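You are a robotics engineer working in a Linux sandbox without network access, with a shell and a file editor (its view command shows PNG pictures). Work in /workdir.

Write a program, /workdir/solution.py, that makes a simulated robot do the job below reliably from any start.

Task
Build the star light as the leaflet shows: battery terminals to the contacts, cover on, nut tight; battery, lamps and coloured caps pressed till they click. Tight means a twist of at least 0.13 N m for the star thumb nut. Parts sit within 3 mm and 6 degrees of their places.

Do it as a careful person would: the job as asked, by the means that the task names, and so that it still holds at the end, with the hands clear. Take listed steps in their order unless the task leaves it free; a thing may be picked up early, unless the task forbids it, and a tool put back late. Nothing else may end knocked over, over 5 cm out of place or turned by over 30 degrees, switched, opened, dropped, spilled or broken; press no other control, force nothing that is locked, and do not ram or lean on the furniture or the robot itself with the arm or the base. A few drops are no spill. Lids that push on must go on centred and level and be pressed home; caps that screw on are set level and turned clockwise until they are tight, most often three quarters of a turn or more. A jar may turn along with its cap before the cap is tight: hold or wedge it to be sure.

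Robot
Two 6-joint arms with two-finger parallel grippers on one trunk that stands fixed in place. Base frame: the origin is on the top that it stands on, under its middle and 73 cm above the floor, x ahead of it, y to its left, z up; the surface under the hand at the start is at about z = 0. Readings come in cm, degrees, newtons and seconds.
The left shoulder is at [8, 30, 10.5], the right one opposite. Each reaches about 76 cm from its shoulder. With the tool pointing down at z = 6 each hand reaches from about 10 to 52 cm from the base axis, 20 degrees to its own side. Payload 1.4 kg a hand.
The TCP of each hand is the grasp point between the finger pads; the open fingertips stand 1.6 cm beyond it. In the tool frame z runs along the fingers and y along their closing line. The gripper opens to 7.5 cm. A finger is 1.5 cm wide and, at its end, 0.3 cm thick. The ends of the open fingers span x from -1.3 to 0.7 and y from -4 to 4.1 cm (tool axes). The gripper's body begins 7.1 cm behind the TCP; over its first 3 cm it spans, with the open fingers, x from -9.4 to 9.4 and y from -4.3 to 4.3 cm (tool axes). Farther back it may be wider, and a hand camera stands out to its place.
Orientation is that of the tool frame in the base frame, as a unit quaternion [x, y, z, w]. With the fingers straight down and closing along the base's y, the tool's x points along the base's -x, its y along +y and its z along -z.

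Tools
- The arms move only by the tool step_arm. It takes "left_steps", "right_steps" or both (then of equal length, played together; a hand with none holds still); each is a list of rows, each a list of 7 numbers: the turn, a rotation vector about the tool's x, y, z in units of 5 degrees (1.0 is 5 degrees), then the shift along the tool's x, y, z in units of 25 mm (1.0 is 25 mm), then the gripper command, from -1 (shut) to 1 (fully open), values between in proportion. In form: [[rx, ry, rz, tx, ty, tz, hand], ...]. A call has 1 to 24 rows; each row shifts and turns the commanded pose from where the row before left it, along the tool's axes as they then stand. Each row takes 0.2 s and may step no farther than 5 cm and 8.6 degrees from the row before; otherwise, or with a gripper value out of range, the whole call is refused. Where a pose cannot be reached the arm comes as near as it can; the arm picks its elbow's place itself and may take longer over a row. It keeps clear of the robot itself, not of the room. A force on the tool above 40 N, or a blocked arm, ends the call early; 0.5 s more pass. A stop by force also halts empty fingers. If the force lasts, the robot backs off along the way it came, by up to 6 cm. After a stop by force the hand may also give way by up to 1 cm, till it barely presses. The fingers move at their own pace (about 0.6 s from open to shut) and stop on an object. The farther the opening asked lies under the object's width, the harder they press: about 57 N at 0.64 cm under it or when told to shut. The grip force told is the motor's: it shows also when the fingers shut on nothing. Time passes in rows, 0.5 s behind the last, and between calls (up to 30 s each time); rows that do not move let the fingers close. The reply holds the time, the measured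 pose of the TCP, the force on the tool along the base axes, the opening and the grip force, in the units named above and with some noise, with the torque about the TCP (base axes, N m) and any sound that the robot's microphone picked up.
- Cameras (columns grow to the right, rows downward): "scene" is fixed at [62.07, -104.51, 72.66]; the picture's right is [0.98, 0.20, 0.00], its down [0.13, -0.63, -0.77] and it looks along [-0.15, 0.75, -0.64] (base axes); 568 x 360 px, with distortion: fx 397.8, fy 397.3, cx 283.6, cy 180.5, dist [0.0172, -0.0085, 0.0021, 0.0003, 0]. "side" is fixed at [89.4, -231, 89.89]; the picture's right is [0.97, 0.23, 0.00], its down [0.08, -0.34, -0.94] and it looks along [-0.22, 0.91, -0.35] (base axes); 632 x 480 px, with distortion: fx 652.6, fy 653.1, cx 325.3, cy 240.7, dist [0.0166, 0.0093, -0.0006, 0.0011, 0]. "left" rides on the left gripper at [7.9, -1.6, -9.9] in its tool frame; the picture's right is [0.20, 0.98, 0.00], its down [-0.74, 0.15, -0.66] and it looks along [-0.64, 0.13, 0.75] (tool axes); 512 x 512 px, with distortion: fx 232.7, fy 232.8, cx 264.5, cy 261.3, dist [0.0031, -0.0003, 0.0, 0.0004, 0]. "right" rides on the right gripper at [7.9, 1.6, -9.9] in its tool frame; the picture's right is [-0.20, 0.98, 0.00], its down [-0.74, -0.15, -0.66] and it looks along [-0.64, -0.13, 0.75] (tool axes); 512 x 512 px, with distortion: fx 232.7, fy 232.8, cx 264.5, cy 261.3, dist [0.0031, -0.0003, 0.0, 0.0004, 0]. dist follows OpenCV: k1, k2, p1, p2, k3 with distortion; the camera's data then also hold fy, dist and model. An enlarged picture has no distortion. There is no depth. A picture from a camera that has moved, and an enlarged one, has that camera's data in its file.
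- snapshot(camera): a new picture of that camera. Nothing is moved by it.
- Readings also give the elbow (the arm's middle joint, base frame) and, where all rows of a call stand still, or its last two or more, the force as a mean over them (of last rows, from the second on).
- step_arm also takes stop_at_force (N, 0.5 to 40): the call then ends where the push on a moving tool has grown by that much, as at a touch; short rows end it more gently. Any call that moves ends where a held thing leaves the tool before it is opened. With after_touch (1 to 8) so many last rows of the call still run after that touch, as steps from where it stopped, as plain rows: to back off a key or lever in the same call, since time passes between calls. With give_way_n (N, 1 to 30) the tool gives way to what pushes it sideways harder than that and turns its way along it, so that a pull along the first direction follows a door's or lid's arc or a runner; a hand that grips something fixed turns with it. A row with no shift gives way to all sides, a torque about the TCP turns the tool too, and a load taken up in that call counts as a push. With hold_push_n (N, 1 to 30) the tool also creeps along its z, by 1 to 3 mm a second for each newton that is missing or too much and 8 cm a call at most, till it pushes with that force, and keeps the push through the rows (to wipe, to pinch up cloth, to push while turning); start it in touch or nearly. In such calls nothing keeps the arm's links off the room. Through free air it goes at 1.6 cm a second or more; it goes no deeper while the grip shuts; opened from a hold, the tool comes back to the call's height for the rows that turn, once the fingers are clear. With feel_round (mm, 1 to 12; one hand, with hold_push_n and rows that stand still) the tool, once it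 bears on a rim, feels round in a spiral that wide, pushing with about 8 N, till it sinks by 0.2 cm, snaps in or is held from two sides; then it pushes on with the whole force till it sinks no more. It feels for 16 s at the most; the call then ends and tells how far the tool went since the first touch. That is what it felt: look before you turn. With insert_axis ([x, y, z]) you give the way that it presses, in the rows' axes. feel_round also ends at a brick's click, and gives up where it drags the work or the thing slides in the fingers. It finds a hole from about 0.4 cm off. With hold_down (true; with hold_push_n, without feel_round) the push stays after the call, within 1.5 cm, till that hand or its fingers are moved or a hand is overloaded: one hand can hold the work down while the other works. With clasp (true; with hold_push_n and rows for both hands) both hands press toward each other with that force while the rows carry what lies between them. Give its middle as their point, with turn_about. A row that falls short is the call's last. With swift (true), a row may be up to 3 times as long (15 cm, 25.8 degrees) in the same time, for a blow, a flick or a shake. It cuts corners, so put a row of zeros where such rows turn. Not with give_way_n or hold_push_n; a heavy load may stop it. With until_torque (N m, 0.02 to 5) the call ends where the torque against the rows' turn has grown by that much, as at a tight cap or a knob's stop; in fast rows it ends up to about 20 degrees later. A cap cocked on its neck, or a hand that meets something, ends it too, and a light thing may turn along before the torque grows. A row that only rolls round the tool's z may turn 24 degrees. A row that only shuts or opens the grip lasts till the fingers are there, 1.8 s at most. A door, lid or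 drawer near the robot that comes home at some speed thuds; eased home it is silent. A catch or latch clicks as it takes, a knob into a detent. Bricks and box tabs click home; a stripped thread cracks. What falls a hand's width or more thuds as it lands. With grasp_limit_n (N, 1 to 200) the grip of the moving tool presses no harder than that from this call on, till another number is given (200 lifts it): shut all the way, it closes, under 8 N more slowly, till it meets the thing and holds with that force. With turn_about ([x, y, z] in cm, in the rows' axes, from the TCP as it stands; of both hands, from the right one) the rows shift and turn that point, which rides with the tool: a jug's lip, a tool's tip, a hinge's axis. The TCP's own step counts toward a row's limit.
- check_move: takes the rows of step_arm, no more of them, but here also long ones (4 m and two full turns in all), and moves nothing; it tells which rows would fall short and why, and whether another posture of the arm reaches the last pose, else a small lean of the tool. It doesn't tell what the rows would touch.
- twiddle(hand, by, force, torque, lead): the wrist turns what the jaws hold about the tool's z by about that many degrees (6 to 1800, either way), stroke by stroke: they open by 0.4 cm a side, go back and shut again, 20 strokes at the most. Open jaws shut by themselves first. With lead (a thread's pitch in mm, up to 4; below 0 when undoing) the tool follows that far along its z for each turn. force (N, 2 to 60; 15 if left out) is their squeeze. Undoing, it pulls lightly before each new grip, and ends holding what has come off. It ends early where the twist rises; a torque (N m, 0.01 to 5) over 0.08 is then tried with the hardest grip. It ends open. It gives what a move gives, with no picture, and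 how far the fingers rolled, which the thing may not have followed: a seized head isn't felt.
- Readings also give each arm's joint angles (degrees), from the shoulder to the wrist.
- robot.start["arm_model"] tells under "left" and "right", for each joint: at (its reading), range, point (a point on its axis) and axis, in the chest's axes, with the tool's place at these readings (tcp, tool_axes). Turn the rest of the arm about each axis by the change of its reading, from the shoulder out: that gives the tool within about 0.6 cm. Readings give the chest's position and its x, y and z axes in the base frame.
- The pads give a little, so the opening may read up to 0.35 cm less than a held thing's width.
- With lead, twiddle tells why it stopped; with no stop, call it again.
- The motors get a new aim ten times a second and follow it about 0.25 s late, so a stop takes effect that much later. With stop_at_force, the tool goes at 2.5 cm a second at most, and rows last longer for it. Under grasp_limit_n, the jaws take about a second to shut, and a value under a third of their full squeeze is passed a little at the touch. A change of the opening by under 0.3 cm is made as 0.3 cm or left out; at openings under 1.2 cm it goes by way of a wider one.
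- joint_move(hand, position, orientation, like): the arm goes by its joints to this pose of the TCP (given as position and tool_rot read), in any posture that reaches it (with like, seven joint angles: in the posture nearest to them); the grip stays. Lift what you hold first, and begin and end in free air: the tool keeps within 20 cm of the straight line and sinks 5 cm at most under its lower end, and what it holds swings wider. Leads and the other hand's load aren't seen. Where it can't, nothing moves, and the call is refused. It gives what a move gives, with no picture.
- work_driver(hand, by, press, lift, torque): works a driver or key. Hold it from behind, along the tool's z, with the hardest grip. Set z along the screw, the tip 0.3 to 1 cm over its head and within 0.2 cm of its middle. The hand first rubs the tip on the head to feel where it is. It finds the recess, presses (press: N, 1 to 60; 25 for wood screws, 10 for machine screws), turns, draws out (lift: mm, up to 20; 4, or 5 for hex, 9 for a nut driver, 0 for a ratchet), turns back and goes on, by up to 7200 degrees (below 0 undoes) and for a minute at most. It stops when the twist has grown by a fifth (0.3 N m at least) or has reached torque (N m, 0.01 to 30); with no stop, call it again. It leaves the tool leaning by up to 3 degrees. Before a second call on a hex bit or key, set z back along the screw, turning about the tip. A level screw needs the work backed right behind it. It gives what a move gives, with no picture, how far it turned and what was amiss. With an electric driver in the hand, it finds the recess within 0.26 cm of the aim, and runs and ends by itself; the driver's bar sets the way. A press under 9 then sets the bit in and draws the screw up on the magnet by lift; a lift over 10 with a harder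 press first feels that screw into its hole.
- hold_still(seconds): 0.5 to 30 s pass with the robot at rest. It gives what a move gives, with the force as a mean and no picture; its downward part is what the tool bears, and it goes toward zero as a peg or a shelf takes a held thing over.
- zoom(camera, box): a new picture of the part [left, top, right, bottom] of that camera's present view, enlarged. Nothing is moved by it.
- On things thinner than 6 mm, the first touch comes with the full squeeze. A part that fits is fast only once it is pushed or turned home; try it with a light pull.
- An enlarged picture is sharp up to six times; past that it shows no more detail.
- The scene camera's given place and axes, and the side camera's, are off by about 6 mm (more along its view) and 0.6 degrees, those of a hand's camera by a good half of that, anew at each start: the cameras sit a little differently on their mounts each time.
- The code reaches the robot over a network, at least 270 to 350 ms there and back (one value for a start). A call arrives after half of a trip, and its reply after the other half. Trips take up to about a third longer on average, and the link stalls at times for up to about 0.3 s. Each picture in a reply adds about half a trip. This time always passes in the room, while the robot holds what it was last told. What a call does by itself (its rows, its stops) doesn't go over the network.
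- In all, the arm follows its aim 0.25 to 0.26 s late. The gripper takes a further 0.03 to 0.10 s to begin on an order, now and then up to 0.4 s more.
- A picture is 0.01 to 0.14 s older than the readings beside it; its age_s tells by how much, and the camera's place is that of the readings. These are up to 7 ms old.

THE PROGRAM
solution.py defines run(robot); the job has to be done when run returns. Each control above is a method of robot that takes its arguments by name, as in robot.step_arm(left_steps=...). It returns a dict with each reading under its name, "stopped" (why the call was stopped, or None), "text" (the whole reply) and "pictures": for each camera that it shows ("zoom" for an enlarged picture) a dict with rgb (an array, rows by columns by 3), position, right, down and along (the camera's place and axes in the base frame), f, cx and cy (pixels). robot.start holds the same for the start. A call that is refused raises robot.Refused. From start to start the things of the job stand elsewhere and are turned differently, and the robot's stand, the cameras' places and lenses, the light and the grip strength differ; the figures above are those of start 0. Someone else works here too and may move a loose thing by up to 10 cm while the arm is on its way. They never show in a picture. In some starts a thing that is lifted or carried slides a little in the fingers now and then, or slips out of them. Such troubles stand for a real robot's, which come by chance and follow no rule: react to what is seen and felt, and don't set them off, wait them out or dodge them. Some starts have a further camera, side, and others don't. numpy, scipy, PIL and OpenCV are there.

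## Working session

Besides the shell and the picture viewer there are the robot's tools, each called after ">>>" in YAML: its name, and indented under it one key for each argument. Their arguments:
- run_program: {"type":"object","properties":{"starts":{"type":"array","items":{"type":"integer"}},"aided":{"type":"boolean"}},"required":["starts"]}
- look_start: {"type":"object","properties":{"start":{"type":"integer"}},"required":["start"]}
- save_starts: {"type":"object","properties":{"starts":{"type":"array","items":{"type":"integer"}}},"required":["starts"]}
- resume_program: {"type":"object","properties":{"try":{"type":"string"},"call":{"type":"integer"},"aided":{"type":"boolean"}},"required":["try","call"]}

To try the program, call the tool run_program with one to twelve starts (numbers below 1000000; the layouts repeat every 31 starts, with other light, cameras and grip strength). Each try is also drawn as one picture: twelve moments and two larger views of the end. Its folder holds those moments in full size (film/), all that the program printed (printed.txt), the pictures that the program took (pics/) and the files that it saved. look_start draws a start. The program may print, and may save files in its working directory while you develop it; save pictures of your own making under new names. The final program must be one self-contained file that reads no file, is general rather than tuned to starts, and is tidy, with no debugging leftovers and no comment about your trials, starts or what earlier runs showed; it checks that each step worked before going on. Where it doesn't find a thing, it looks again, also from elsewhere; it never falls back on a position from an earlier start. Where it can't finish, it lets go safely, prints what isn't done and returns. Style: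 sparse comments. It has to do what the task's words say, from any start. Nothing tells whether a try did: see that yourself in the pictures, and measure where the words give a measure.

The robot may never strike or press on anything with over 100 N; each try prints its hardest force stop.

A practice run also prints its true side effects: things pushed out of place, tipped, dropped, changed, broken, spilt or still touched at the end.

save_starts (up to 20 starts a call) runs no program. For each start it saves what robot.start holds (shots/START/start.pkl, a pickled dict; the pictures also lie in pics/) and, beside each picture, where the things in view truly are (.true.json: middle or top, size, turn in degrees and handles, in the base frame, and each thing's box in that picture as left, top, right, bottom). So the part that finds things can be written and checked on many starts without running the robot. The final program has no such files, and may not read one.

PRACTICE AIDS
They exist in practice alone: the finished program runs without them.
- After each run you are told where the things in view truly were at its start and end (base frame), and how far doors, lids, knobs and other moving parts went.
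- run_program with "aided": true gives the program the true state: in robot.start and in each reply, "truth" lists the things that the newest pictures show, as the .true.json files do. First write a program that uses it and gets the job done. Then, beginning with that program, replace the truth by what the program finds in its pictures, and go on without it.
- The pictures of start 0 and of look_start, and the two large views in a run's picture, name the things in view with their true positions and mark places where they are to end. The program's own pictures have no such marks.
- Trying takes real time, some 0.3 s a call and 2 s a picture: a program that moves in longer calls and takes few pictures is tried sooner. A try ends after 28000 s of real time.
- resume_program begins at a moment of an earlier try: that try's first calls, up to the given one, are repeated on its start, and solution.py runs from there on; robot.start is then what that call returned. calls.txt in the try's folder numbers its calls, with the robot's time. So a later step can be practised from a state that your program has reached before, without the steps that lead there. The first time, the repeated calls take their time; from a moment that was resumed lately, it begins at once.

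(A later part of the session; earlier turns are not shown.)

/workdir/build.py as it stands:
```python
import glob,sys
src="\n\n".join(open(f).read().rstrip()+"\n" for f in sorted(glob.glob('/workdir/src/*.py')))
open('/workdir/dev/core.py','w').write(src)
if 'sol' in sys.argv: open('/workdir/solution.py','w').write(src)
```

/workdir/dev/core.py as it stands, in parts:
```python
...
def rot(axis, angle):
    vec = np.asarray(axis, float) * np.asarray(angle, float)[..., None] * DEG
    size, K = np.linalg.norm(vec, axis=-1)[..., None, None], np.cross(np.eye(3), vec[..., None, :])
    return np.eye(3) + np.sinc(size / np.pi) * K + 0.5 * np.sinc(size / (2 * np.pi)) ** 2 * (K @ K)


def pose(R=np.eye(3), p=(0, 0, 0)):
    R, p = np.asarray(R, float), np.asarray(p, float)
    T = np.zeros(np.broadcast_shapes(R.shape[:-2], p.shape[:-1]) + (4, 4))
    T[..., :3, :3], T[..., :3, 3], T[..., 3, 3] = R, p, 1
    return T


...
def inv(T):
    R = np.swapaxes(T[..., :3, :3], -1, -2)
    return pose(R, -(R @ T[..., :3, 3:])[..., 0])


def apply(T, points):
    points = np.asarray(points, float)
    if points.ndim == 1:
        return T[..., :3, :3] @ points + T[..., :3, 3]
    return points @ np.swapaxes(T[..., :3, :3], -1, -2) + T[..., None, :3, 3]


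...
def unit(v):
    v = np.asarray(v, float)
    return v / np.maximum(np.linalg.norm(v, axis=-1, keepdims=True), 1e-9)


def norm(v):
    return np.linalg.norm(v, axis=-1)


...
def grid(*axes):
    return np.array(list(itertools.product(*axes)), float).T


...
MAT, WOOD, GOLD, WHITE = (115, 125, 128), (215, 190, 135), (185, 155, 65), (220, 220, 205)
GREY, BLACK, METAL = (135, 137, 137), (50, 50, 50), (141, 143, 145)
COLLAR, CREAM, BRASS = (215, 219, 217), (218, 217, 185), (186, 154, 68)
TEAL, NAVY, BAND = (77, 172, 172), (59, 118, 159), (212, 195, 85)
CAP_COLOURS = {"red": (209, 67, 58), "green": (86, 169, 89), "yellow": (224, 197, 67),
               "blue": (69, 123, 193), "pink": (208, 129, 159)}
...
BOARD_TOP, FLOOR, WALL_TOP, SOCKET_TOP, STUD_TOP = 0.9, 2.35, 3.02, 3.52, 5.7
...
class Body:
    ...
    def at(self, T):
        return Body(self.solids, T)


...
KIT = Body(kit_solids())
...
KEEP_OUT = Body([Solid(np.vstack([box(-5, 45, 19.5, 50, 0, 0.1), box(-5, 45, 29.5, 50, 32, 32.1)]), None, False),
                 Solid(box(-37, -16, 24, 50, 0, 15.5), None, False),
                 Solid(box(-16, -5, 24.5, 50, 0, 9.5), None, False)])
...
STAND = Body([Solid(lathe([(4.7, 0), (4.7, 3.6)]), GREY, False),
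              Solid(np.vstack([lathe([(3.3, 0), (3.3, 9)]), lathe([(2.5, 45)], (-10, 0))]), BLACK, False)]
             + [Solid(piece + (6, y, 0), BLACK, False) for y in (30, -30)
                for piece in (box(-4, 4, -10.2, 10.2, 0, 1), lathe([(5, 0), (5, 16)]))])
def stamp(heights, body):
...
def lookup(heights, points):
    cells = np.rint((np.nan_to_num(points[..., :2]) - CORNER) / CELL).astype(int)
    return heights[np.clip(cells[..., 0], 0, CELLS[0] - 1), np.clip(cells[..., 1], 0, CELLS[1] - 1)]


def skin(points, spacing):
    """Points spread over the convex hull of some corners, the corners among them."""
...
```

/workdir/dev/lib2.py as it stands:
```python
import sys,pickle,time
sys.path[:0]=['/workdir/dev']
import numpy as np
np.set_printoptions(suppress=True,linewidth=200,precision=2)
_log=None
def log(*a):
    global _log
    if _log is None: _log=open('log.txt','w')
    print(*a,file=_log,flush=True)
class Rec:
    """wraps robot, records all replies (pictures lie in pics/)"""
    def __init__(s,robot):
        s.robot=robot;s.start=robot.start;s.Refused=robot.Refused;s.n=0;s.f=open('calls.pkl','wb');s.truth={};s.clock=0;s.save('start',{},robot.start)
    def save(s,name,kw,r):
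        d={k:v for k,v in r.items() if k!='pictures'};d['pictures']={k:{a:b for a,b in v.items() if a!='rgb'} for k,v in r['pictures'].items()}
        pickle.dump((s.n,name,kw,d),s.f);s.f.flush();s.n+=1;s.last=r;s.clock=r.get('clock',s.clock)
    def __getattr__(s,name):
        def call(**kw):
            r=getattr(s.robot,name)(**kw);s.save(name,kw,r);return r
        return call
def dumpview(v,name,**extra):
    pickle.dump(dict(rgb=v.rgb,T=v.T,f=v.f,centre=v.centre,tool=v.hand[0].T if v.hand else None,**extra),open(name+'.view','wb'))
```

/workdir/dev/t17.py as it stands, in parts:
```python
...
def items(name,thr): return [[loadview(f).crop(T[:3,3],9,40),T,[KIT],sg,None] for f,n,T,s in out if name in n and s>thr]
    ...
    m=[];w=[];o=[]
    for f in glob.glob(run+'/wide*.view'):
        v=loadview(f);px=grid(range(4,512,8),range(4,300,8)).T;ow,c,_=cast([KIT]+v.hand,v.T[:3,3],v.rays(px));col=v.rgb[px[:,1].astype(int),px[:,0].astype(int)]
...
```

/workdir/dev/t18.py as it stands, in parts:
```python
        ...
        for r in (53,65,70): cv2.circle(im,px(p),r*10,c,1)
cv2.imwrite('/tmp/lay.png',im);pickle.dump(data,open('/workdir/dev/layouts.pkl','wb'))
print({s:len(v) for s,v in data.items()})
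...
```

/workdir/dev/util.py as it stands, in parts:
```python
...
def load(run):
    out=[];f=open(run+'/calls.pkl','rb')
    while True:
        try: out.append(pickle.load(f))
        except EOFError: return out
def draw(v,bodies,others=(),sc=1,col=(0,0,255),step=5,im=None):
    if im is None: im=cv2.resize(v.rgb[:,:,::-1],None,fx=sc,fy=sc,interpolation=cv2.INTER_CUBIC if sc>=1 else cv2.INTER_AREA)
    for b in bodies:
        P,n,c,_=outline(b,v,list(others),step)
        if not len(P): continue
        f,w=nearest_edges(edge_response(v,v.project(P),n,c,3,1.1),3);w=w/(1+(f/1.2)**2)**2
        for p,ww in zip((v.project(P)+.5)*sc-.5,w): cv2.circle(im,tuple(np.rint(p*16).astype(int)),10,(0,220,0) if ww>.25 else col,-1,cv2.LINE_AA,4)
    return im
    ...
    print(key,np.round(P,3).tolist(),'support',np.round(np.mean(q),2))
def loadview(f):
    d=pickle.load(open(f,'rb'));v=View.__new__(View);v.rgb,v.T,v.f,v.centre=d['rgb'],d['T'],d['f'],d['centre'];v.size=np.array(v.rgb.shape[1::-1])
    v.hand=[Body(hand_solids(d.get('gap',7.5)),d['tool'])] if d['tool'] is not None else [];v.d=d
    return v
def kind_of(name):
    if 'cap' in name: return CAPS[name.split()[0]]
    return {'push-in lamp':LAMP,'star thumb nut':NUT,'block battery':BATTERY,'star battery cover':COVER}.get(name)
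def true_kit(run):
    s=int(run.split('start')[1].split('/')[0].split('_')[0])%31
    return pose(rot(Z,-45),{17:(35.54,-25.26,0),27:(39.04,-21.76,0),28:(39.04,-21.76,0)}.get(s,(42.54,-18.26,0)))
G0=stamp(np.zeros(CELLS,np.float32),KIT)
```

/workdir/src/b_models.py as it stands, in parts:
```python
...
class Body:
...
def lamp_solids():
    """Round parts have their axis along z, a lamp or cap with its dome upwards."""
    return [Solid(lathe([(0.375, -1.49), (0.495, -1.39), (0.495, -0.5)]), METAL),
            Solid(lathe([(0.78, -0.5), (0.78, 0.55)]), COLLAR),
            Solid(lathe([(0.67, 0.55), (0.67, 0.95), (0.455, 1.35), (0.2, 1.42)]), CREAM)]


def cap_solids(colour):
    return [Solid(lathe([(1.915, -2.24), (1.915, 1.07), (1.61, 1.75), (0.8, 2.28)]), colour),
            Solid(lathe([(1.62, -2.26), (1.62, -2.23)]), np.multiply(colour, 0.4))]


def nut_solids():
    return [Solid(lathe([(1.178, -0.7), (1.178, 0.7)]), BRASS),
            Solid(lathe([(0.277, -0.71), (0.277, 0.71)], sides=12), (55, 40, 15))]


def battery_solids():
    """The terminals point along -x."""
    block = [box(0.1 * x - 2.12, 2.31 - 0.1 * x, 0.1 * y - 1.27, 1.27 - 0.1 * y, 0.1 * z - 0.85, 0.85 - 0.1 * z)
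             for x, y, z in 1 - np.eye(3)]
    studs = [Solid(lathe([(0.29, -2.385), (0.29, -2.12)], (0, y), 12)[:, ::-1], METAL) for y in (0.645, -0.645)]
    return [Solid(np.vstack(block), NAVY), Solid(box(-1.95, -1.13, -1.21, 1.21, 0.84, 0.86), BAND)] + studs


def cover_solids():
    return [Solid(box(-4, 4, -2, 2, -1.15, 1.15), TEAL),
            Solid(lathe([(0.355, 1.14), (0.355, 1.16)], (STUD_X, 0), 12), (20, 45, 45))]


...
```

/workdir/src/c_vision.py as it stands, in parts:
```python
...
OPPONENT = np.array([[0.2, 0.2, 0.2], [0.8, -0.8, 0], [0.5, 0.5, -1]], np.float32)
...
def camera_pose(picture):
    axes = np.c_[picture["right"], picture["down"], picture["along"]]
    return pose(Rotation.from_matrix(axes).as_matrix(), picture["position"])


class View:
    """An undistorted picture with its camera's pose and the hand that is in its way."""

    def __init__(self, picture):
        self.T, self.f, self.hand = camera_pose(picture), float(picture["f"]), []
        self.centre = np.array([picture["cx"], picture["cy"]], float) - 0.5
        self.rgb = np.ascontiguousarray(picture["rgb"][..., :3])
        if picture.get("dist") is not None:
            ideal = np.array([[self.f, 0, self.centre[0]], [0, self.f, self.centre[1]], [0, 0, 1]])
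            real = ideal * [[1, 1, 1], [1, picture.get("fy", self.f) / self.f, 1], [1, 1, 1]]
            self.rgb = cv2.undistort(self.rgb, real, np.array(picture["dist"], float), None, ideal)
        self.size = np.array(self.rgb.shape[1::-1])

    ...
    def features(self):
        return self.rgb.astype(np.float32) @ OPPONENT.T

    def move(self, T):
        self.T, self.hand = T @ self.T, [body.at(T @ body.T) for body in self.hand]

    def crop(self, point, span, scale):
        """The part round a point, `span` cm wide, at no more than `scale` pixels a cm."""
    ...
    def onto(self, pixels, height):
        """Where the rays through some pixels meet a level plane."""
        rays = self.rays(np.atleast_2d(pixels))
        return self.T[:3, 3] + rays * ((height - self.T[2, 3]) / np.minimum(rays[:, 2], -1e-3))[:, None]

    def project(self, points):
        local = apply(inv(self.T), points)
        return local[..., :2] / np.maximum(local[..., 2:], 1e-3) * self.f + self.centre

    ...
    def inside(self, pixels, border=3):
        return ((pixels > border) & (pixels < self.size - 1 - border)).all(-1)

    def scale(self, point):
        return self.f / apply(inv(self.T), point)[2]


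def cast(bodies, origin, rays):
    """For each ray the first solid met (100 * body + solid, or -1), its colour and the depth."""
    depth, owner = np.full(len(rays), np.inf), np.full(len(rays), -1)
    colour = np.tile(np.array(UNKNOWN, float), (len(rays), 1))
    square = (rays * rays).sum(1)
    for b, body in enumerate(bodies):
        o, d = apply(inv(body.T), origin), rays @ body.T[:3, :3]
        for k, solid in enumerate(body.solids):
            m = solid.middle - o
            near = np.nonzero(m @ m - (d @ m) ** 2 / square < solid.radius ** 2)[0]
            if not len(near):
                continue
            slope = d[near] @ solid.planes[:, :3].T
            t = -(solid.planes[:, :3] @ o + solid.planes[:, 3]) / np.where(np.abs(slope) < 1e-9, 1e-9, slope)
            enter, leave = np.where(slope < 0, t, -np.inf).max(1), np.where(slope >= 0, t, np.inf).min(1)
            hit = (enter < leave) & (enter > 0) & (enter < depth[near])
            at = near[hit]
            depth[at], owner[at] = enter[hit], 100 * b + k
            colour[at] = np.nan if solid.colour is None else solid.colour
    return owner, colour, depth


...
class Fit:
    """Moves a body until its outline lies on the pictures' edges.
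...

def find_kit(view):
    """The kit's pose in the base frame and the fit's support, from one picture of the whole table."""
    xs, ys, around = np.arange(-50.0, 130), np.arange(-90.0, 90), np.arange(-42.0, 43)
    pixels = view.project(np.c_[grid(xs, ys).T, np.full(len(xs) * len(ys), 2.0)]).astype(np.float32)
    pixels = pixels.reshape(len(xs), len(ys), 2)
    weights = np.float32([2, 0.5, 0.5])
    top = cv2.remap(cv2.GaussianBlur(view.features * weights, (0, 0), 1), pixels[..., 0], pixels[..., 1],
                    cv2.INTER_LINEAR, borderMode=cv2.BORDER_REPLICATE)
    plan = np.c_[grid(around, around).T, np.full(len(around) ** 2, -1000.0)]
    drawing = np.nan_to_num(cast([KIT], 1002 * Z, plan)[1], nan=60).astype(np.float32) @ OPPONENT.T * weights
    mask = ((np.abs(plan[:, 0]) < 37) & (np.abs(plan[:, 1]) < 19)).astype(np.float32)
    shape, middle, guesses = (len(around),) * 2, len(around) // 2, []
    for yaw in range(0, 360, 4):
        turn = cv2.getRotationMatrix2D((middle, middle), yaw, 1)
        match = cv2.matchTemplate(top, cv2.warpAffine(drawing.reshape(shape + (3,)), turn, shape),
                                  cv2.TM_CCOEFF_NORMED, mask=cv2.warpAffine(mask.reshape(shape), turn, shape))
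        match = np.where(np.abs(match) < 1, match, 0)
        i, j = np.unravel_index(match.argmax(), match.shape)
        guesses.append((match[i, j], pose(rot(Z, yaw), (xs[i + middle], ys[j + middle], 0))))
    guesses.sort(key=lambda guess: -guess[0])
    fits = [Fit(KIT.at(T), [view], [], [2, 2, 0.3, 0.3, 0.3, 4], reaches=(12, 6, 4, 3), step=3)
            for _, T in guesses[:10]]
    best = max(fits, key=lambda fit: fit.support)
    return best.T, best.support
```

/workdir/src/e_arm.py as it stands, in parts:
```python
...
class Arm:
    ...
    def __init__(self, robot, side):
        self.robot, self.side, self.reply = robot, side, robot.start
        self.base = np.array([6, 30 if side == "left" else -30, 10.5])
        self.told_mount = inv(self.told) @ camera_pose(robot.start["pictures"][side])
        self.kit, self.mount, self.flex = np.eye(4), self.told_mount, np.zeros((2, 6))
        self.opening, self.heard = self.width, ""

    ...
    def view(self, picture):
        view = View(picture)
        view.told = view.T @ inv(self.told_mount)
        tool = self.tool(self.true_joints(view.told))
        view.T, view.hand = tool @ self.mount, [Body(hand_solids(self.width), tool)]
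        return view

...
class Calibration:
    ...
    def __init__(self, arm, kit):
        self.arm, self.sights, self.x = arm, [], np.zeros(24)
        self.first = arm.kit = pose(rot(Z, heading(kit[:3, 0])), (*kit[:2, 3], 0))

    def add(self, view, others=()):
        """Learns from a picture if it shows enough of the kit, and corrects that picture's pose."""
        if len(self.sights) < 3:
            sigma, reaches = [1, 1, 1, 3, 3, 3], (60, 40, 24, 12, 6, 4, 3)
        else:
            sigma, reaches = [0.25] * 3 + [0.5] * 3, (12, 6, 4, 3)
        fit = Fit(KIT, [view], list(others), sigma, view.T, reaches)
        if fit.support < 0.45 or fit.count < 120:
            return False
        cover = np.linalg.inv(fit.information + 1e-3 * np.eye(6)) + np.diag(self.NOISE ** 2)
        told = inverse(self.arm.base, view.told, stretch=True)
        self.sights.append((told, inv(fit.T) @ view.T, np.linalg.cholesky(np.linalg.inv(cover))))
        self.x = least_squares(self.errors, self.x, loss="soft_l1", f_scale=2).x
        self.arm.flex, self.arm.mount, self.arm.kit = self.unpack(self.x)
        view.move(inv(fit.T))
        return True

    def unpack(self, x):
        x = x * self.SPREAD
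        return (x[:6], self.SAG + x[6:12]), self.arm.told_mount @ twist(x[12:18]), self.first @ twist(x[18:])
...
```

View /tmp/a.png

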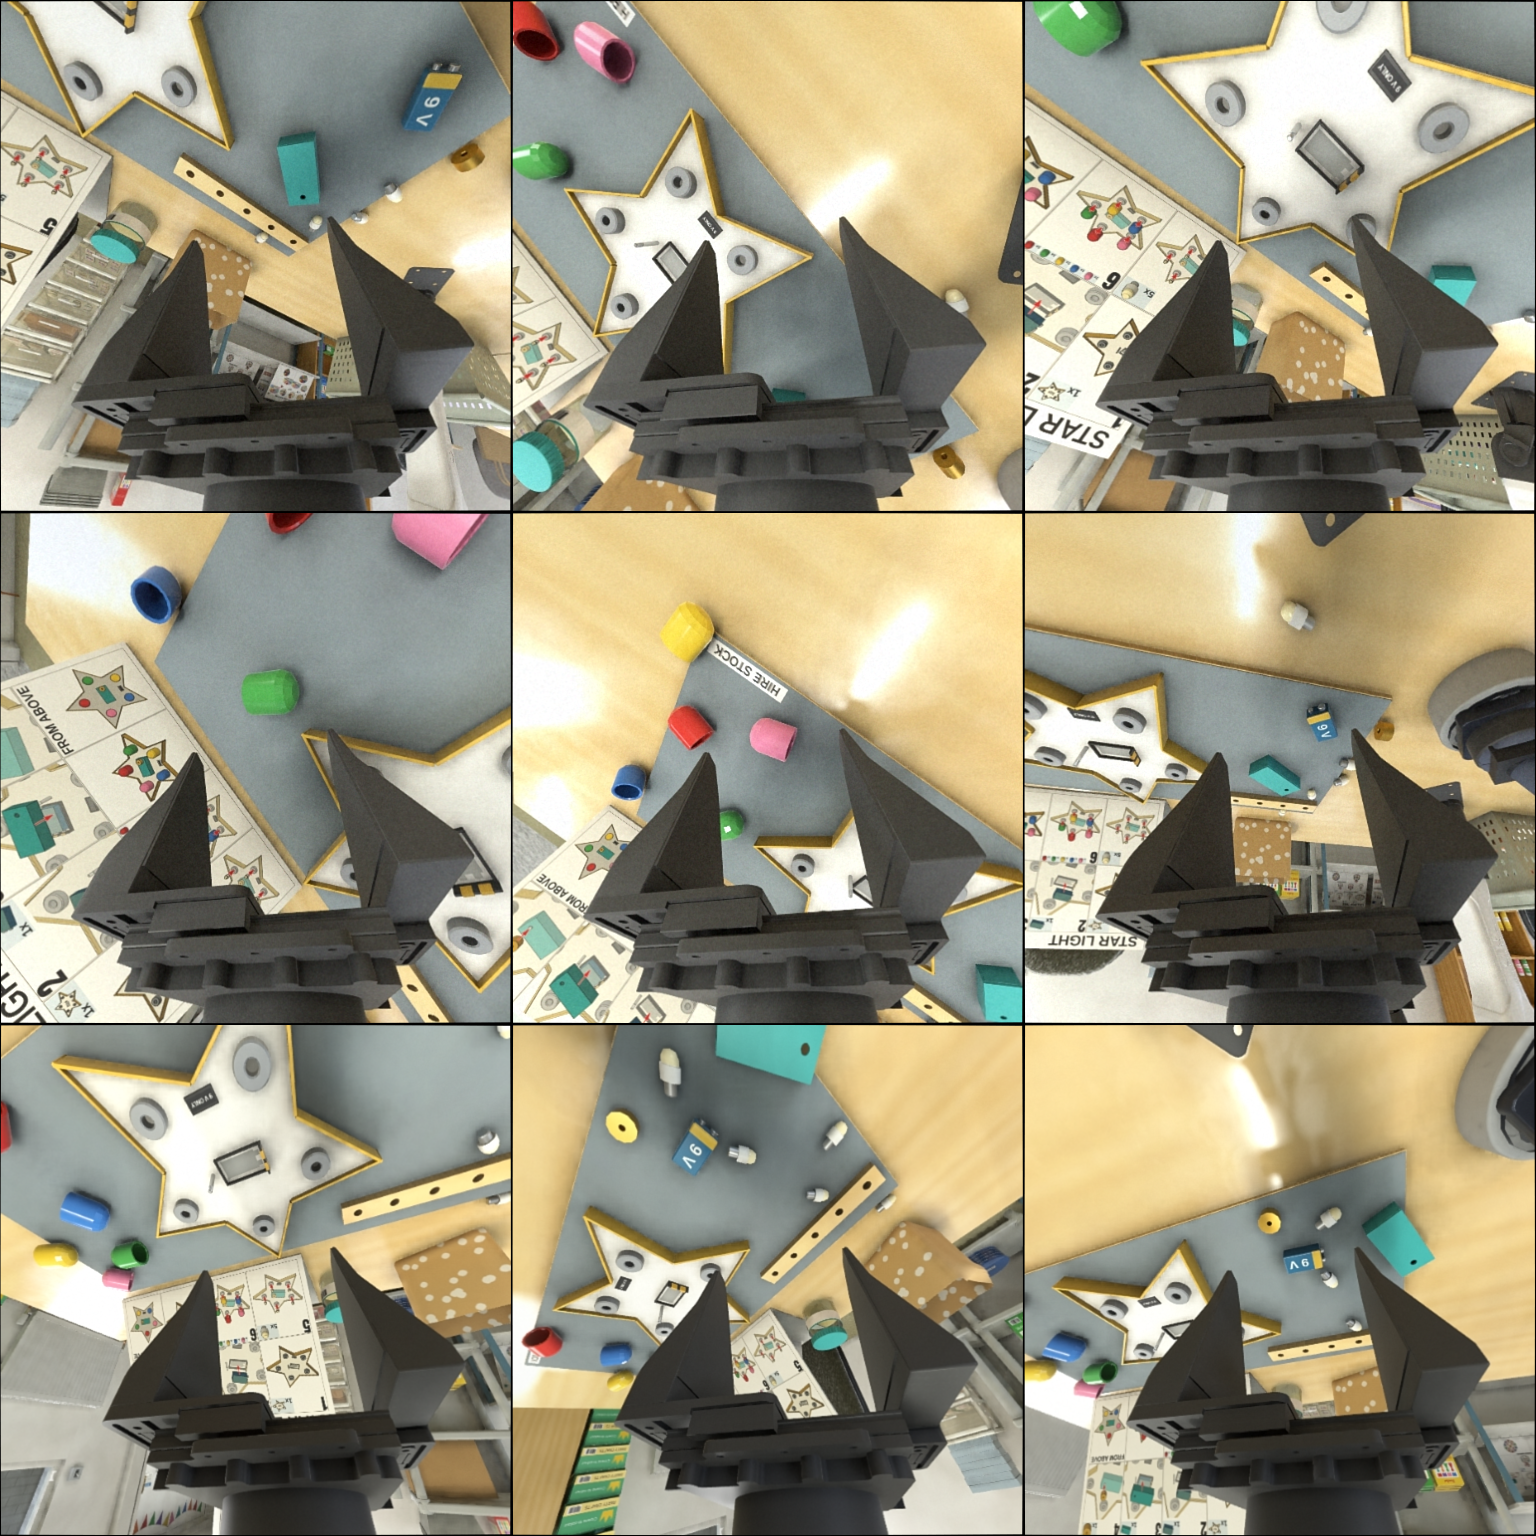

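```bash
cd /workdir && export OMP_NUM_THREADS=1 && python3 - <<'E'
s=open('src/c_vision.py').read()
s=s.replace('''    def __init__(self, picture):
        self.T, self.f, self.hand = camera_pose(picture), float(picture["f"]), []
        self.centre = np.array([picture["cx"], picture["cy"]], float) - 0.5
        self.rgb = np.ascontiguousarray(picture["rgb"][..., :3])
''','''    def __init__(self, picture, gain=1.0):
        self.T, self.f, self.hand = camera_pose(picture), float(picture["f"]), []
        self.centre = np.array([picture["cx"], picture["cy"]], float) - 0.5
        self.rgb = (picture["rgb"][..., :3] * gain).astype(np.float32)
''')
s=s.replace("return self.rgb.astype(np.float32) @ OPPONENT.T","return self.rgb @ OPPONENT.T")
s=s.replace('''def cast(bodies''','''def tone(rgb):
    """Colour coordinates in which shading counts for little."""
    rgb = np.asarray(rgb, np.float32) + 4
    total = rgb.sum(-1, keepdims=True)
    return np.concatenate([rgb[..., ::2] / total, 0.06 * np.log(total)], -1)


def cast(bodies''',1)
s=s.replace('''    def scale(self, point):''','''    def colours(self, pixels):
        return self.rgb[tuple(np.rint(pixels[:, ::-1]).astype(int).T)]

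    def scale(self, point):''')
s=s.replace('''def find_kit(view):''','''def likeness(body, view, others):
    """The share of a body that is in sight, and how well the colours on and round it bear it out."""
    corners = view.project(apply(body.T, body.points))
    low, high = corners.min(0), corners.max(0)
    pixels = low + grid(*[np.linspace(-0.2, 1.2, 30)] * 2).T * (high - low)
    rays, eye = view.rays(pixels), view.T[:3, 3]
    own, colour, depth = cast([body], eye, rays)
    _, behind, other_depth = cast(others + view.hand, eye, rays)
    shown = view.inside(pixels, 1) & ~np.isnan(behind[:, 0])
    on, off = shown & (own >= 0) & (depth < other_depth), shown & (own < 0)
    if on.sum() < 15:
        return 0.0, 0.0
    seen = np.zeros((len(pixels), 3))
    seen[shown] = tone(view.colours(pixels[shown]))
    as_ground = norm(seen - tone(np.nan_to_num(behind)))
    as_body, as_main = norm(seen - tone(colour)), norm(seen - tone(np.median(colour[on], axis=0)))
    agree = np.where(as_body < as_ground, np.exp(-(as_body / 0.09) ** 2), 0)[on].sum()
    spill = ((as_main < 0.6 * as_ground) & (as_main < 0.05))[off].sum()
    return on.sum() / (own >= 0).sum(), agree / (on.sum() + spill)


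def white_balance(view):
    pixels = grid(*(range(8, n - 8, 8) for n in view.size)).T
    colour = cast([KIT] + view.hand, view.T[:3, 3], view.rays(pixels))[1]
    on_mat = (colour == MAT).all(1)
    return view.colours(pixels[on_mat])


def find_kit(view):''')
s=s.replace("def white_balance(view):","def mat_colours(view):")
open('src/c_vision.py','w').write(s)

s=open('src/e_arm.py').read()
s=s.replace('self.opening, self.heard = self.width, ""','self.opening, self.heard, self.gain = self.width, "", np.ones(3)')
s=s.replace("view = View(picture)\n","view = View(picture, self.gain)\n")
s=s.replace("self.arm, self.sights, self.x = arm, [], np.zeros(24)","self.arm, self.sights, self.mat, self.x = arm, [], [], np.zeros(24)")
s=s.replace('''        view.move(inv(fit.T))
        return True''','''        view.move(inv(fit.T))
        if len(self.sights) <= 6:
            self.mat.extend(mat_colours(view) / self.arm.gain)
            self.arm.gain = MAT / np.median(self.mat, axis=0) if len(self.mat) > 50 else self.arm.gain
        return True''')
open('src/e_arm.py','w').write(s)
s=open('dev/util.py').read()
s=s.replace("v.rgb,v.T,v.f,v.centre=d['rgb'],","v.rgb,v.T,v.f,v.centre=(d['rgb']*GAIN.get(os.path.dirname(f),1)).astype(np.float32),")
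s=s.replace("def loadview","GAIN=pickle.load(open('/workdir/dev/gain.pkl','rb'))\ndef u8(v): return np.clip(v.rgb[:,:,::-1],0,255).astype(np.uint8)\ndef loadview")
s=s.replace("cv2.resize(v.rgb[:,:,::-1],None","cv2.resize(u8(v),None")
open('dev/util.py','w').write(s)
s=open('dev/lib2.py').read()
s=s.replace("dict(rgb=v.rgb,","dict(rgb=np.clip(v.rgb,0,255).astype(np.uint8),")
open('dev/lib2.py','w').write(s)
E
cat > src/f_parts.py <<'E'
# ------------------------------------------------------------------- parts

class Kind:
    """A sort of part: its shape, its main colour, and the turns about level axes in which it can lie."""

    def __init__(self, name, solids, colour, rests, is_round=True):
        self.name, self.shape, self.colour, self.is_round = name, Body(solids), colour, is_round
        self.rests = [rot(axis, angle) for axis, angle in rests]
        self.skin = np.vstack([skin(solid.points, 0.5) for solid in solids])
        self.radius = norm(self.shape.points).max()

    def lying(self, R, xy, ground):
        """The pose in which the part, turned so, comes to bear on the ground."""
        points = self.skin @ R.T + (*xy, 0)
        return pose(R, (*xy, (lookup(ground, points) - points[:, 2]).max()))


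LAMP = Kind("lamp", lamp_solids(), COLLAR, [(Y, 90)])
NUT = Kind("nut", nut_solids(), BRASS, [(Y, 0), (Y, 90)])
BATTERY = Kind("battery", battery_solids(), NAVY, [(X, 0), (X, 90), (X, -90)], False)
COVER = Kind("cover", cover_solids(), TEAL, [(X, 0)], False)
CAPS = {name: Kind(f"{name} cap", cap_solids(colour), colour, [(Y, 90), (Y, 0), (Y, 180)])
        for name, colour in CAP_COLOURS.items()}


class Part:
    def __init__(self, kind):
        self.kind, self.body, self.in_hand, self.fitted = kind, None, None, False


def terrain(ground, xy, radius):
    """The usual height under a disc, and the way downhill if there is a step in it."""
    a = np.arange(40) * 2.4
    around = radius * np.sqrt(np.arange(40) / 39)[:, None] * np.c_[np.cos(a), np.sin(a)]
    heights = lookup(ground, xy + around)
    downhill = unit(np.r_[(heights.mean() - heights) @ around, 0]) if np.ptp(heights) > 0.3 else None
    return float(np.median(heights)), downhill


def refit(kind, T, views, others, ground, reaches=(12, 6, 4, 3), spread=0.5, turn=12.0, scale=22):
    """Fits a part that lies on the ground near the pose T."""
    views = [crop for view in views if (crop := view.crop(T[:3, 3], 2 * kind.radius + 5, scale))]
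    level = terrain(ground, T[:2, 3], kind.radius)[1] is None
    height, lean = (0.04, 0.7) if level else (0.2, 10.0)
    fit = Fit(kind.shape.at(T), views, others, [spread, spread, height, lean, lean, turn],
              reaches=reaches, slack=0.06, step=4)
    fit.merit = (fit.support * np.mean([likeness(kind.shape.at(fit.T), view, others)[1] for view in views] or 0)) ** 0.5
    return fit


def identify(kind, view, point, others, ground):
    """The best of all ways in which a part may lie where the view shows a point."""
    scale, pixel, fits = 31 / kind.radius ** 0.8, view.project(point), []
    level, downhill = terrain(ground, point[:2], kind.radius + 0.3)
    leans = [np.eye(3)] if downhill is None else rot(np.cross(Z, downhill), np.array([0, 20, 48]))
    for rest, lean in itertools.product(kind.rests, leans):
        for yaw in [0] if kind.is_round and abs(rest[2, 2]) > 0.9 else range(0, 360, 30):
            R = lean @ rot(Z, yaw) @ rest
            low = level - (kind.skin @ R[2]).min()
            T = kind.lying(R, view.onto(pixel, low)[0, :2], ground)
            T[:3, 3] = view.onto(pixel, min(T[2, 3], low + 0.5))[0]
            fits.append(refit(kind, T, [view], others, ground, (20, 10, 5, 3), 0.25 * kind.radius + 0.2, 15, scale))
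    fits.sort(key=lambda fit: -fit.merit)
    return max((refit(kind, fit.T, [view], others, ground, (10, 5, 4, 3), 0.2, 6, 1.5 * scale) for fit in fits[:6]),
               key=lambda fit: fit.merit)


def candidates(view, kinds, others, ground):
    """Patches of the parts' colours that nothing known accounts for: kind and place, likeliest first."""
    coarse = grid(*(np.arange(1.5, n, 4) for n in view.size[::-1])).T[:, ::-1]
    expected = cast([KEEP_OUT] + others + view.hand, view.T[:3, 3], view.rays(coarse))[1]

    def where(*colours):
        mask = np.any([(expected == colour).all(1) for colour in colours], 0).reshape(-1, (view.size[0] + 2) // 4)
        return cv2.resize(mask.astype(np.uint8), tuple(view.size), interpolation=cv2.INTER_NEAREST)

    smooth = cv2.GaussianBlur(view.rgb, (0, 0), 1)
    tones, table, found = tone(smooth), where(MAT, WOOD, WHITE) & ~cv2.dilate(where(GOLD), np.ones((7, 7))), []
    as_ground = np.min([norm(tones - tone(colour)) for colour in (MAT, WOOD, (165, 135, 85), BLACK, WHITE)], 0)
    for kind in kinds:
        if kind is LAMP:
            pale = cv2.morphologyEx(smooth[..., 2], cv2.MORPH_TOPHAT, np.ones((31, 31)))
            mask = (pale > 30) & (smooth[..., 2] > 135) & ~cv2.dilate(where(WHITE, GREY), np.ones((7, 7))).astype(bool)
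        else:
            mask = norm(tones - tone(kind.colour)) < np.minimum(as_ground, 0.1)
        mask = cv2.morphologyEx(mask.astype(np.uint8) & table, cv2.MORPH_OPEN, np.ones((3, 3)))
        stats, middles = cv2.connectedComponentsWithStats(mask)[2:]
        for area, middle in zip(stats[1:, cv2.CC_STAT_AREA], middles[1:]):
            point = view.onto(middle, BOARD_TOP + kind.radius / 2)[0]
            size = np.log(area / view.scale(point) ** 2 / (1.3 * kind.radius ** 2))
            if -1.8 < size < 1.2 and view.scale(point) > 3.5 and lookup(ground, point) < 5:
                found.append((abs(size), kind, point))
    return [entry[1:] for entry in sorted(found, key=lambda entry: entry[0])]
E
python3 build.py && cat > dev/t19.py <<'E'
from util import *
KINDS=[BATTERY,COVER,NUT,LAMP,*CAPS.values()]
ims=[];L=pickle.load(open('layouts.pkl','rb'))
for run in sorted(glob.glob('/workdir/runs/008_start*')):
    K=true_kit(run);stand=STAND.at(inv(K));G=stamp(stamp(G0.copy(),stand),KEEP_OUT)
    for f in sorted(glob.glob(run+'/wide*.view')):
        v=loadview(f);t0=time.time();C=candidates(v,KINDS,[KIT,stand],G);dt=time.time()-t0
        tr=[(kind_of(t['name']),apply(inv(K),np.array(t['centre']))) for t in v.d['truth'] if kind_of(t['name'])]
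        im=u8(v).copy();fp=0;miss=[]
        for k,p in C:
            ok=any(k is k2 and norm((p-p2)[:2])<k.radius+.5 for k2,p2 in tr);fp+=not ok
            cv2.circle(im,tuple(v.project(p).astype(int)),12,(0,255,0) if ok else (0,0,255),1);cv2.putText(im,k.name[:3],tuple(v.project(p).astype(int)+10),0,.4,(0,0,0))
        for k2,p2 in tr:
            if not any(k is k2 and norm((p-p2)[:2])<k.radius+.5 for k,p in C) and v.inside(v.project(p2),10) and v.scale(p2)>4 and cast(v.hand,v.T[:3,3],v.rays(v.project(p2)[None]))[0][0]<0:
                miss.append((k2.name,p2.round(0).tolist()));cv2.circle(im,tuple(v.project(p2).astype(int)),15,(255,0,255),2)
        print(f[-22:],len(C),'fp',fp,'miss',miss,round(dt,2))
        if fp>3 or miss: ims.append(im[:400])
ims=ims[:9]+[ims[0]*0]*(9-len(ims))
cv2.imwrite('/tmp/a.png',np.vstack([np.hstack(ims[i:i+3]) for i in (0,3,6)]))
E
cd dev && python3 t19.py
```

```text
008_start12/wide0.view 20 fp 13 miss [('lamp', [-31.0, 18.0, 1.0])] 0.12
008_start12/wide1.view 36 fp 26 miss [('nut', [-20.0, -13.0, 2.0])] 0.12
008_start12/wide2.view 32 fp 21 miss [] 0.12
008_start12/wide3.view 13 fp 9 miss [] 0.1
008_start12/wide4.view 12 fp 8 miss [] 0.1
008_start12/wide5.view 19 fp 17 miss [] 0.11
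008_start17/wide0.view 14 fp 7 miss [] 0.11
008_start17/wide1.view 22 fp 11 miss [] 0.11
008_start17/wide2.view 19 fp 12 miss [] 0.11
008_start17/wide3.view 15 fp 10 miss [] 0.1
008_start17/wide4.view 20 fp 15 miss [] 0.1
008_start17/wide5.view 18 fp 11 miss [] 0.11
008_start19/wide0.view 33 fp 24 miss [] 0.1
008_start19/wide1.view 19 fp 16 miss [] 0.11
008_start19/wide2.view 11 fp 9 miss [('lamp', [-27.0, 16.0, 2.0])] 0.11
008_start19/wide3.view 11 fp 8 miss [] 0.11
008_start19/wide4.view 19 fp 13 miss [] 0.11
008_start19/wide5.view 22 fp 15 miss [('lamp', [-27.0, 16.0, 2.0]), ('lamp', [-35.0, 2.0, 1.0])] 0.13
008_start20/wide0.view 21 fp 15 miss [] 0.12
008_start20/wide1.view 18 fp 13 miss [] 0.12
008_start20/wide2.view 17 fp 11 miss [] 0.11
008_start20/wide3.view 13 fp 8 miss [] 0.11
008_start20/wide4.view 14 fp 9 miss [] 0.1
008_start20/wide5.view 12 fp 10 miss [] 0.1
/008_start3/wide0.view 17 fp 11 miss [] 0.1
/008_start3/wide1.view 38 fp 27 miss [] 0.1
/008_start3/wide2.view 9 fp 5 miss [] 0.1
/008_start3/wide3.view 13 fp 9 miss [] 0.1
/008_start3/wide4.view 15 fp 12 miss [('nut', [-18.0, -12.0, 2.0]), ('lamp', [-18.0, 5.0, 2.0]), ('lamp', [-33.0, 19.0, 1.0]), ('lamp', [-25.0, -7.0, 2.0])] 0.1
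/008_start3/wide5.view 29 fp 22 miss [('lamp', [-18.0, 5.0, 2.0])] 0.1
/008_start8/wide0.view 16 fp 9 miss [] 0.1
/008_start8/wide1.view 14 fp 8 miss [] 0.1
/008_start8/wide2.view 25 fp 17 miss [] 0.1
/008_start8/wide3.view 12 fp 7 miss [] 0.1
/008_start8/wide4.view 16 fp 12 miss [] 0.1
/008_start8/wide5.view 19 fp 13 miss [] 0.12
```

View /tmp/a.png

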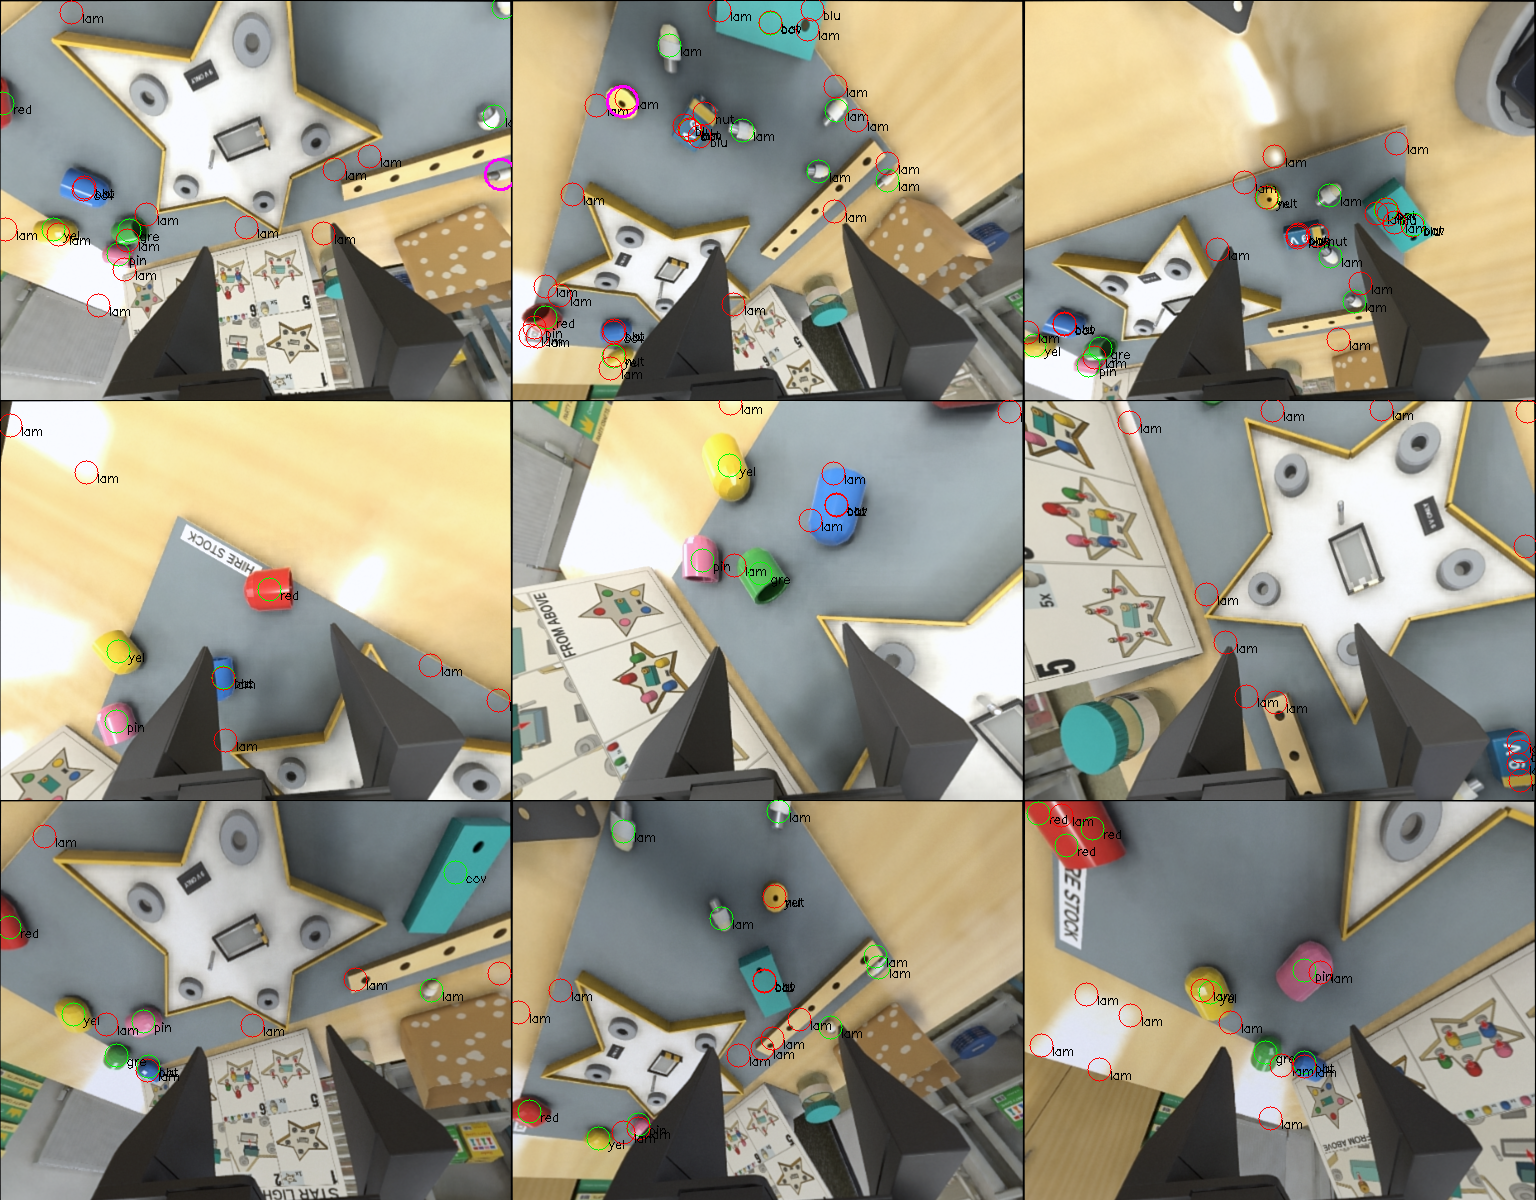

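```bash
cd /workdir && export OMP_NUM_THREADS=1 && python3 - <<'E'
s=open('src/f_parts.py').read()
a=s.index('    smooth = cv2.GaussianBlur');
s=s[:a]+'''    def grown(mask):
        return cv2.dilate(mask, np.ones((7, 7))).astype(bool)

    smooth = cv2.GaussianBlur(view.rgb, (0, 0), 1)
    tones, table, found = tone(smooth), where(MAT, WOOD, WHITE) & ~grown(where(GOLD)), []
    as_ground = np.min([norm(tones - tone(colour)) for colour in (MAT, WOOD, (165, 135, 85), BLACK, WHITE)], 0)
    for kind in kinds:
        misfit = np.min([norm(tones - tone(colour)) for colour in kind.colours], 0)
        if kind is LAMP:
            palest = smooth.min(-1)
            pale = cv2.morphologyEx(palest, cv2.MORPH_TOPHAT, np.ones((31, 31)))
            beside_dark = cv2.erode(smooth[..., 0], np.ones((21, 21))) < 175
            mask = (pale > 25) & (palest > 140) & (misfit < 0.045) & beside_dark & ~grown(where(WHITE, GREY))
            misfit = 0.1 - pale / 1000
        else:
            mask = misfit < np.minimum(as_ground, 0.1)
        mask = cv2.morphologyEx(mask.astype(np.uint8) & table, cv2.MORPH_OPEN, np.ones((3, 3)))
        count, labels, stats, middles = cv2.connectedComponentsWithStats(mask)
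        for k in range(1, count):
            point = view.onto(middles[k], BOARD_TOP + kind.radius / 2)[0]
            size = np.log(stats[k, cv2.CC_STAT_AREA] / view.scale(point) ** 2 / (1.3 * kind.radius ** 2))
            longest = stats[k, 2:4].max() / view.scale(point)
            if size > -1.8 and longest < 4 * kind.radius and view.scale(point) > 3.5 and lookup(ground, point) < 5:
                found.append((abs(size) + 20 * misfit[labels == k].mean() + 3 * (kind is LAMP), kind, point))
    return [entry[1:] for entry in sorted(found, key=lambda entry: entry[0])]
'''
s=s.replace('its main colour','its main colours').replace('solids, colour, rests, is_round=True','solids, colours, rests, is_round=True').replace('self.shape, self.colour, self.is_round = name, Body(solids), colour,','self.shape, self.colours, self.is_round = name, Body(solids), colours,')
s=s.replace('lamp_solids(), COLLAR','lamp_solids(), [COLLAR, CREAM]').replace('nut_solids(), BRASS','nut_solids(), [BRASS, (245, 220, 110), (140, 100, 30)]').replace('battery_solids(), NAVY','battery_solids(), [NAVY]').replace('cover_solids(), TEAL','cover_solids(), [TEAL]').replace('cap_solids(colour), colour,','cap_solids(colour), [colour],')
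open('src/f_parts.py','w').write(s)
s=open('dev/t19.py').read()
s=s.replace("ok=any(k is k2 and norm((p-p2)[:2])<k.radius+.5 for k2,p2 in tr);fp","ok=any(norm((p-p2)[:2])<k2.radius+.5 for k2,p2 in tr);fp").replace("fp>3 or miss","fp>2 or miss")
open('dev/t19.py','w').write(s)
E
python3 build.py && cd dev && python3 t19.py | cut -c1-150; cat t16.py
```

```text
008_start12/wide0.view 16 fp 4 miss [] 0.16
008_start12/wide1.view 29 fp 9 miss [] 0.17
008_start12/wide2.view 30 fp 8 miss [] 0.17
008_start12/wide3.view 9 fp 3 miss [] 0.15
008_start12/wide4.view 9 fp 2 miss [] 0.16
008_start12/wide5.view 10 fp 3 miss [] 0.15
008_start17/wide0.view 13 fp 3 miss [] 0.15
008_start17/wide1.view 14 fp 1 miss [] 0.17
008_start17/wide2.view 14 fp 6 miss [] 0.15
008_start17/wide3.view 9 fp 2 miss [] 0.15
008_start17/wide4.view 15 fp 6 miss [] 0.15
008_start17/wide5.view 12 fp 0 miss [] 0.16
008_start19/wide0.view 18 fp 5 miss [] 0.16
008_start19/wide1.view 18 fp 15 miss [] 0.16
008_start19/wide2.view 10 fp 4 miss [] 0.16
008_start19/wide3.view 8 fp 2 miss [] 0.16
008_start19/wide4.view 18 fp 7 miss [] 0.15
008_start19/wide5.view 17 fp 4 miss [('lamp', [-27.0, 16.0, 2.0])] 0.15
008_start20/wide0.view 13 fp 3 miss [] 0.15
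008_start20/wide1.view 13 fp 4 miss [] 0.15
008_start20/wide2.view 17 fp 5 miss [] 0.16
008_start20/wide3.view 15 fp 5 miss [] 0.15
008_start20/wide4.view 17 fp 8 miss [] 0.15
008_start20/wide5.view 10 fp 8 miss [] 0.15
/008_start3/wide0.view 19 fp 10 miss [] 0.16
/008_start3/wide1.view 33 fp 13 miss [] 0.17
/008_start3/wide2.view 9 fp 2 miss [] 0.15
/008_start3/wide3.view 14 fp 7 miss [] 0.15
/008_start3/wide4.view 17 fp 4 miss [('nut', [-18.0, -12.0, 2.0]), ('lamp', [-25.0, -7.0, 2.0])] 0.16
/008_start3/wide5.view 25 fp 12 miss [] 0.15
/008_start8/wide0.view 17 fp 6 miss [] 0.16
/008_start8/wide1.view 16 fp 7 miss [] 0.16
/008_start8/wide2.view 22 fp 6 miss [] 0.16
/008_start8/wide3.view 11 fp 4 miss [] 0.15
/008_start8/wide4.view 12 fp 4 miss [] 0.15
/008_start8/wide5.view 15 fp 4 miss [] 0.16
from util import *
out=[];rng=np.random.default_rng(0)
for f in sorted(glob.glob('/workdir/runs/008_*/zoom*.view')):
    v=loadview(f);t=v.d['truth'];k=kind_of(t['name'])
    if k is None: continue
    p=apply(inv(true_kit(f)),t['centre']);t0=time.time()
    fits=identify(k,v,p+rng.normal(size=3)*(.2,.2,0),[KIT],G0);b=fits[0]
    out.append((f,k.name,b.T,b.support));ax=b.T[:3,2] if k.is_round else b.T[:3,0]
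    print(f[18:-5],k.name,'sup',np.array([x.support for x in fits]),'err',b.T[:3,3]-p,'yaw',round((heading(ax)-45+180)%360-180),t['yaw'],'tilt',round(angle_between(b.T[:3,2],Z)),t['tilt'],round(time.time()-t0,1))
pickle.dump(out,open('t16.pkl','wb'))
```

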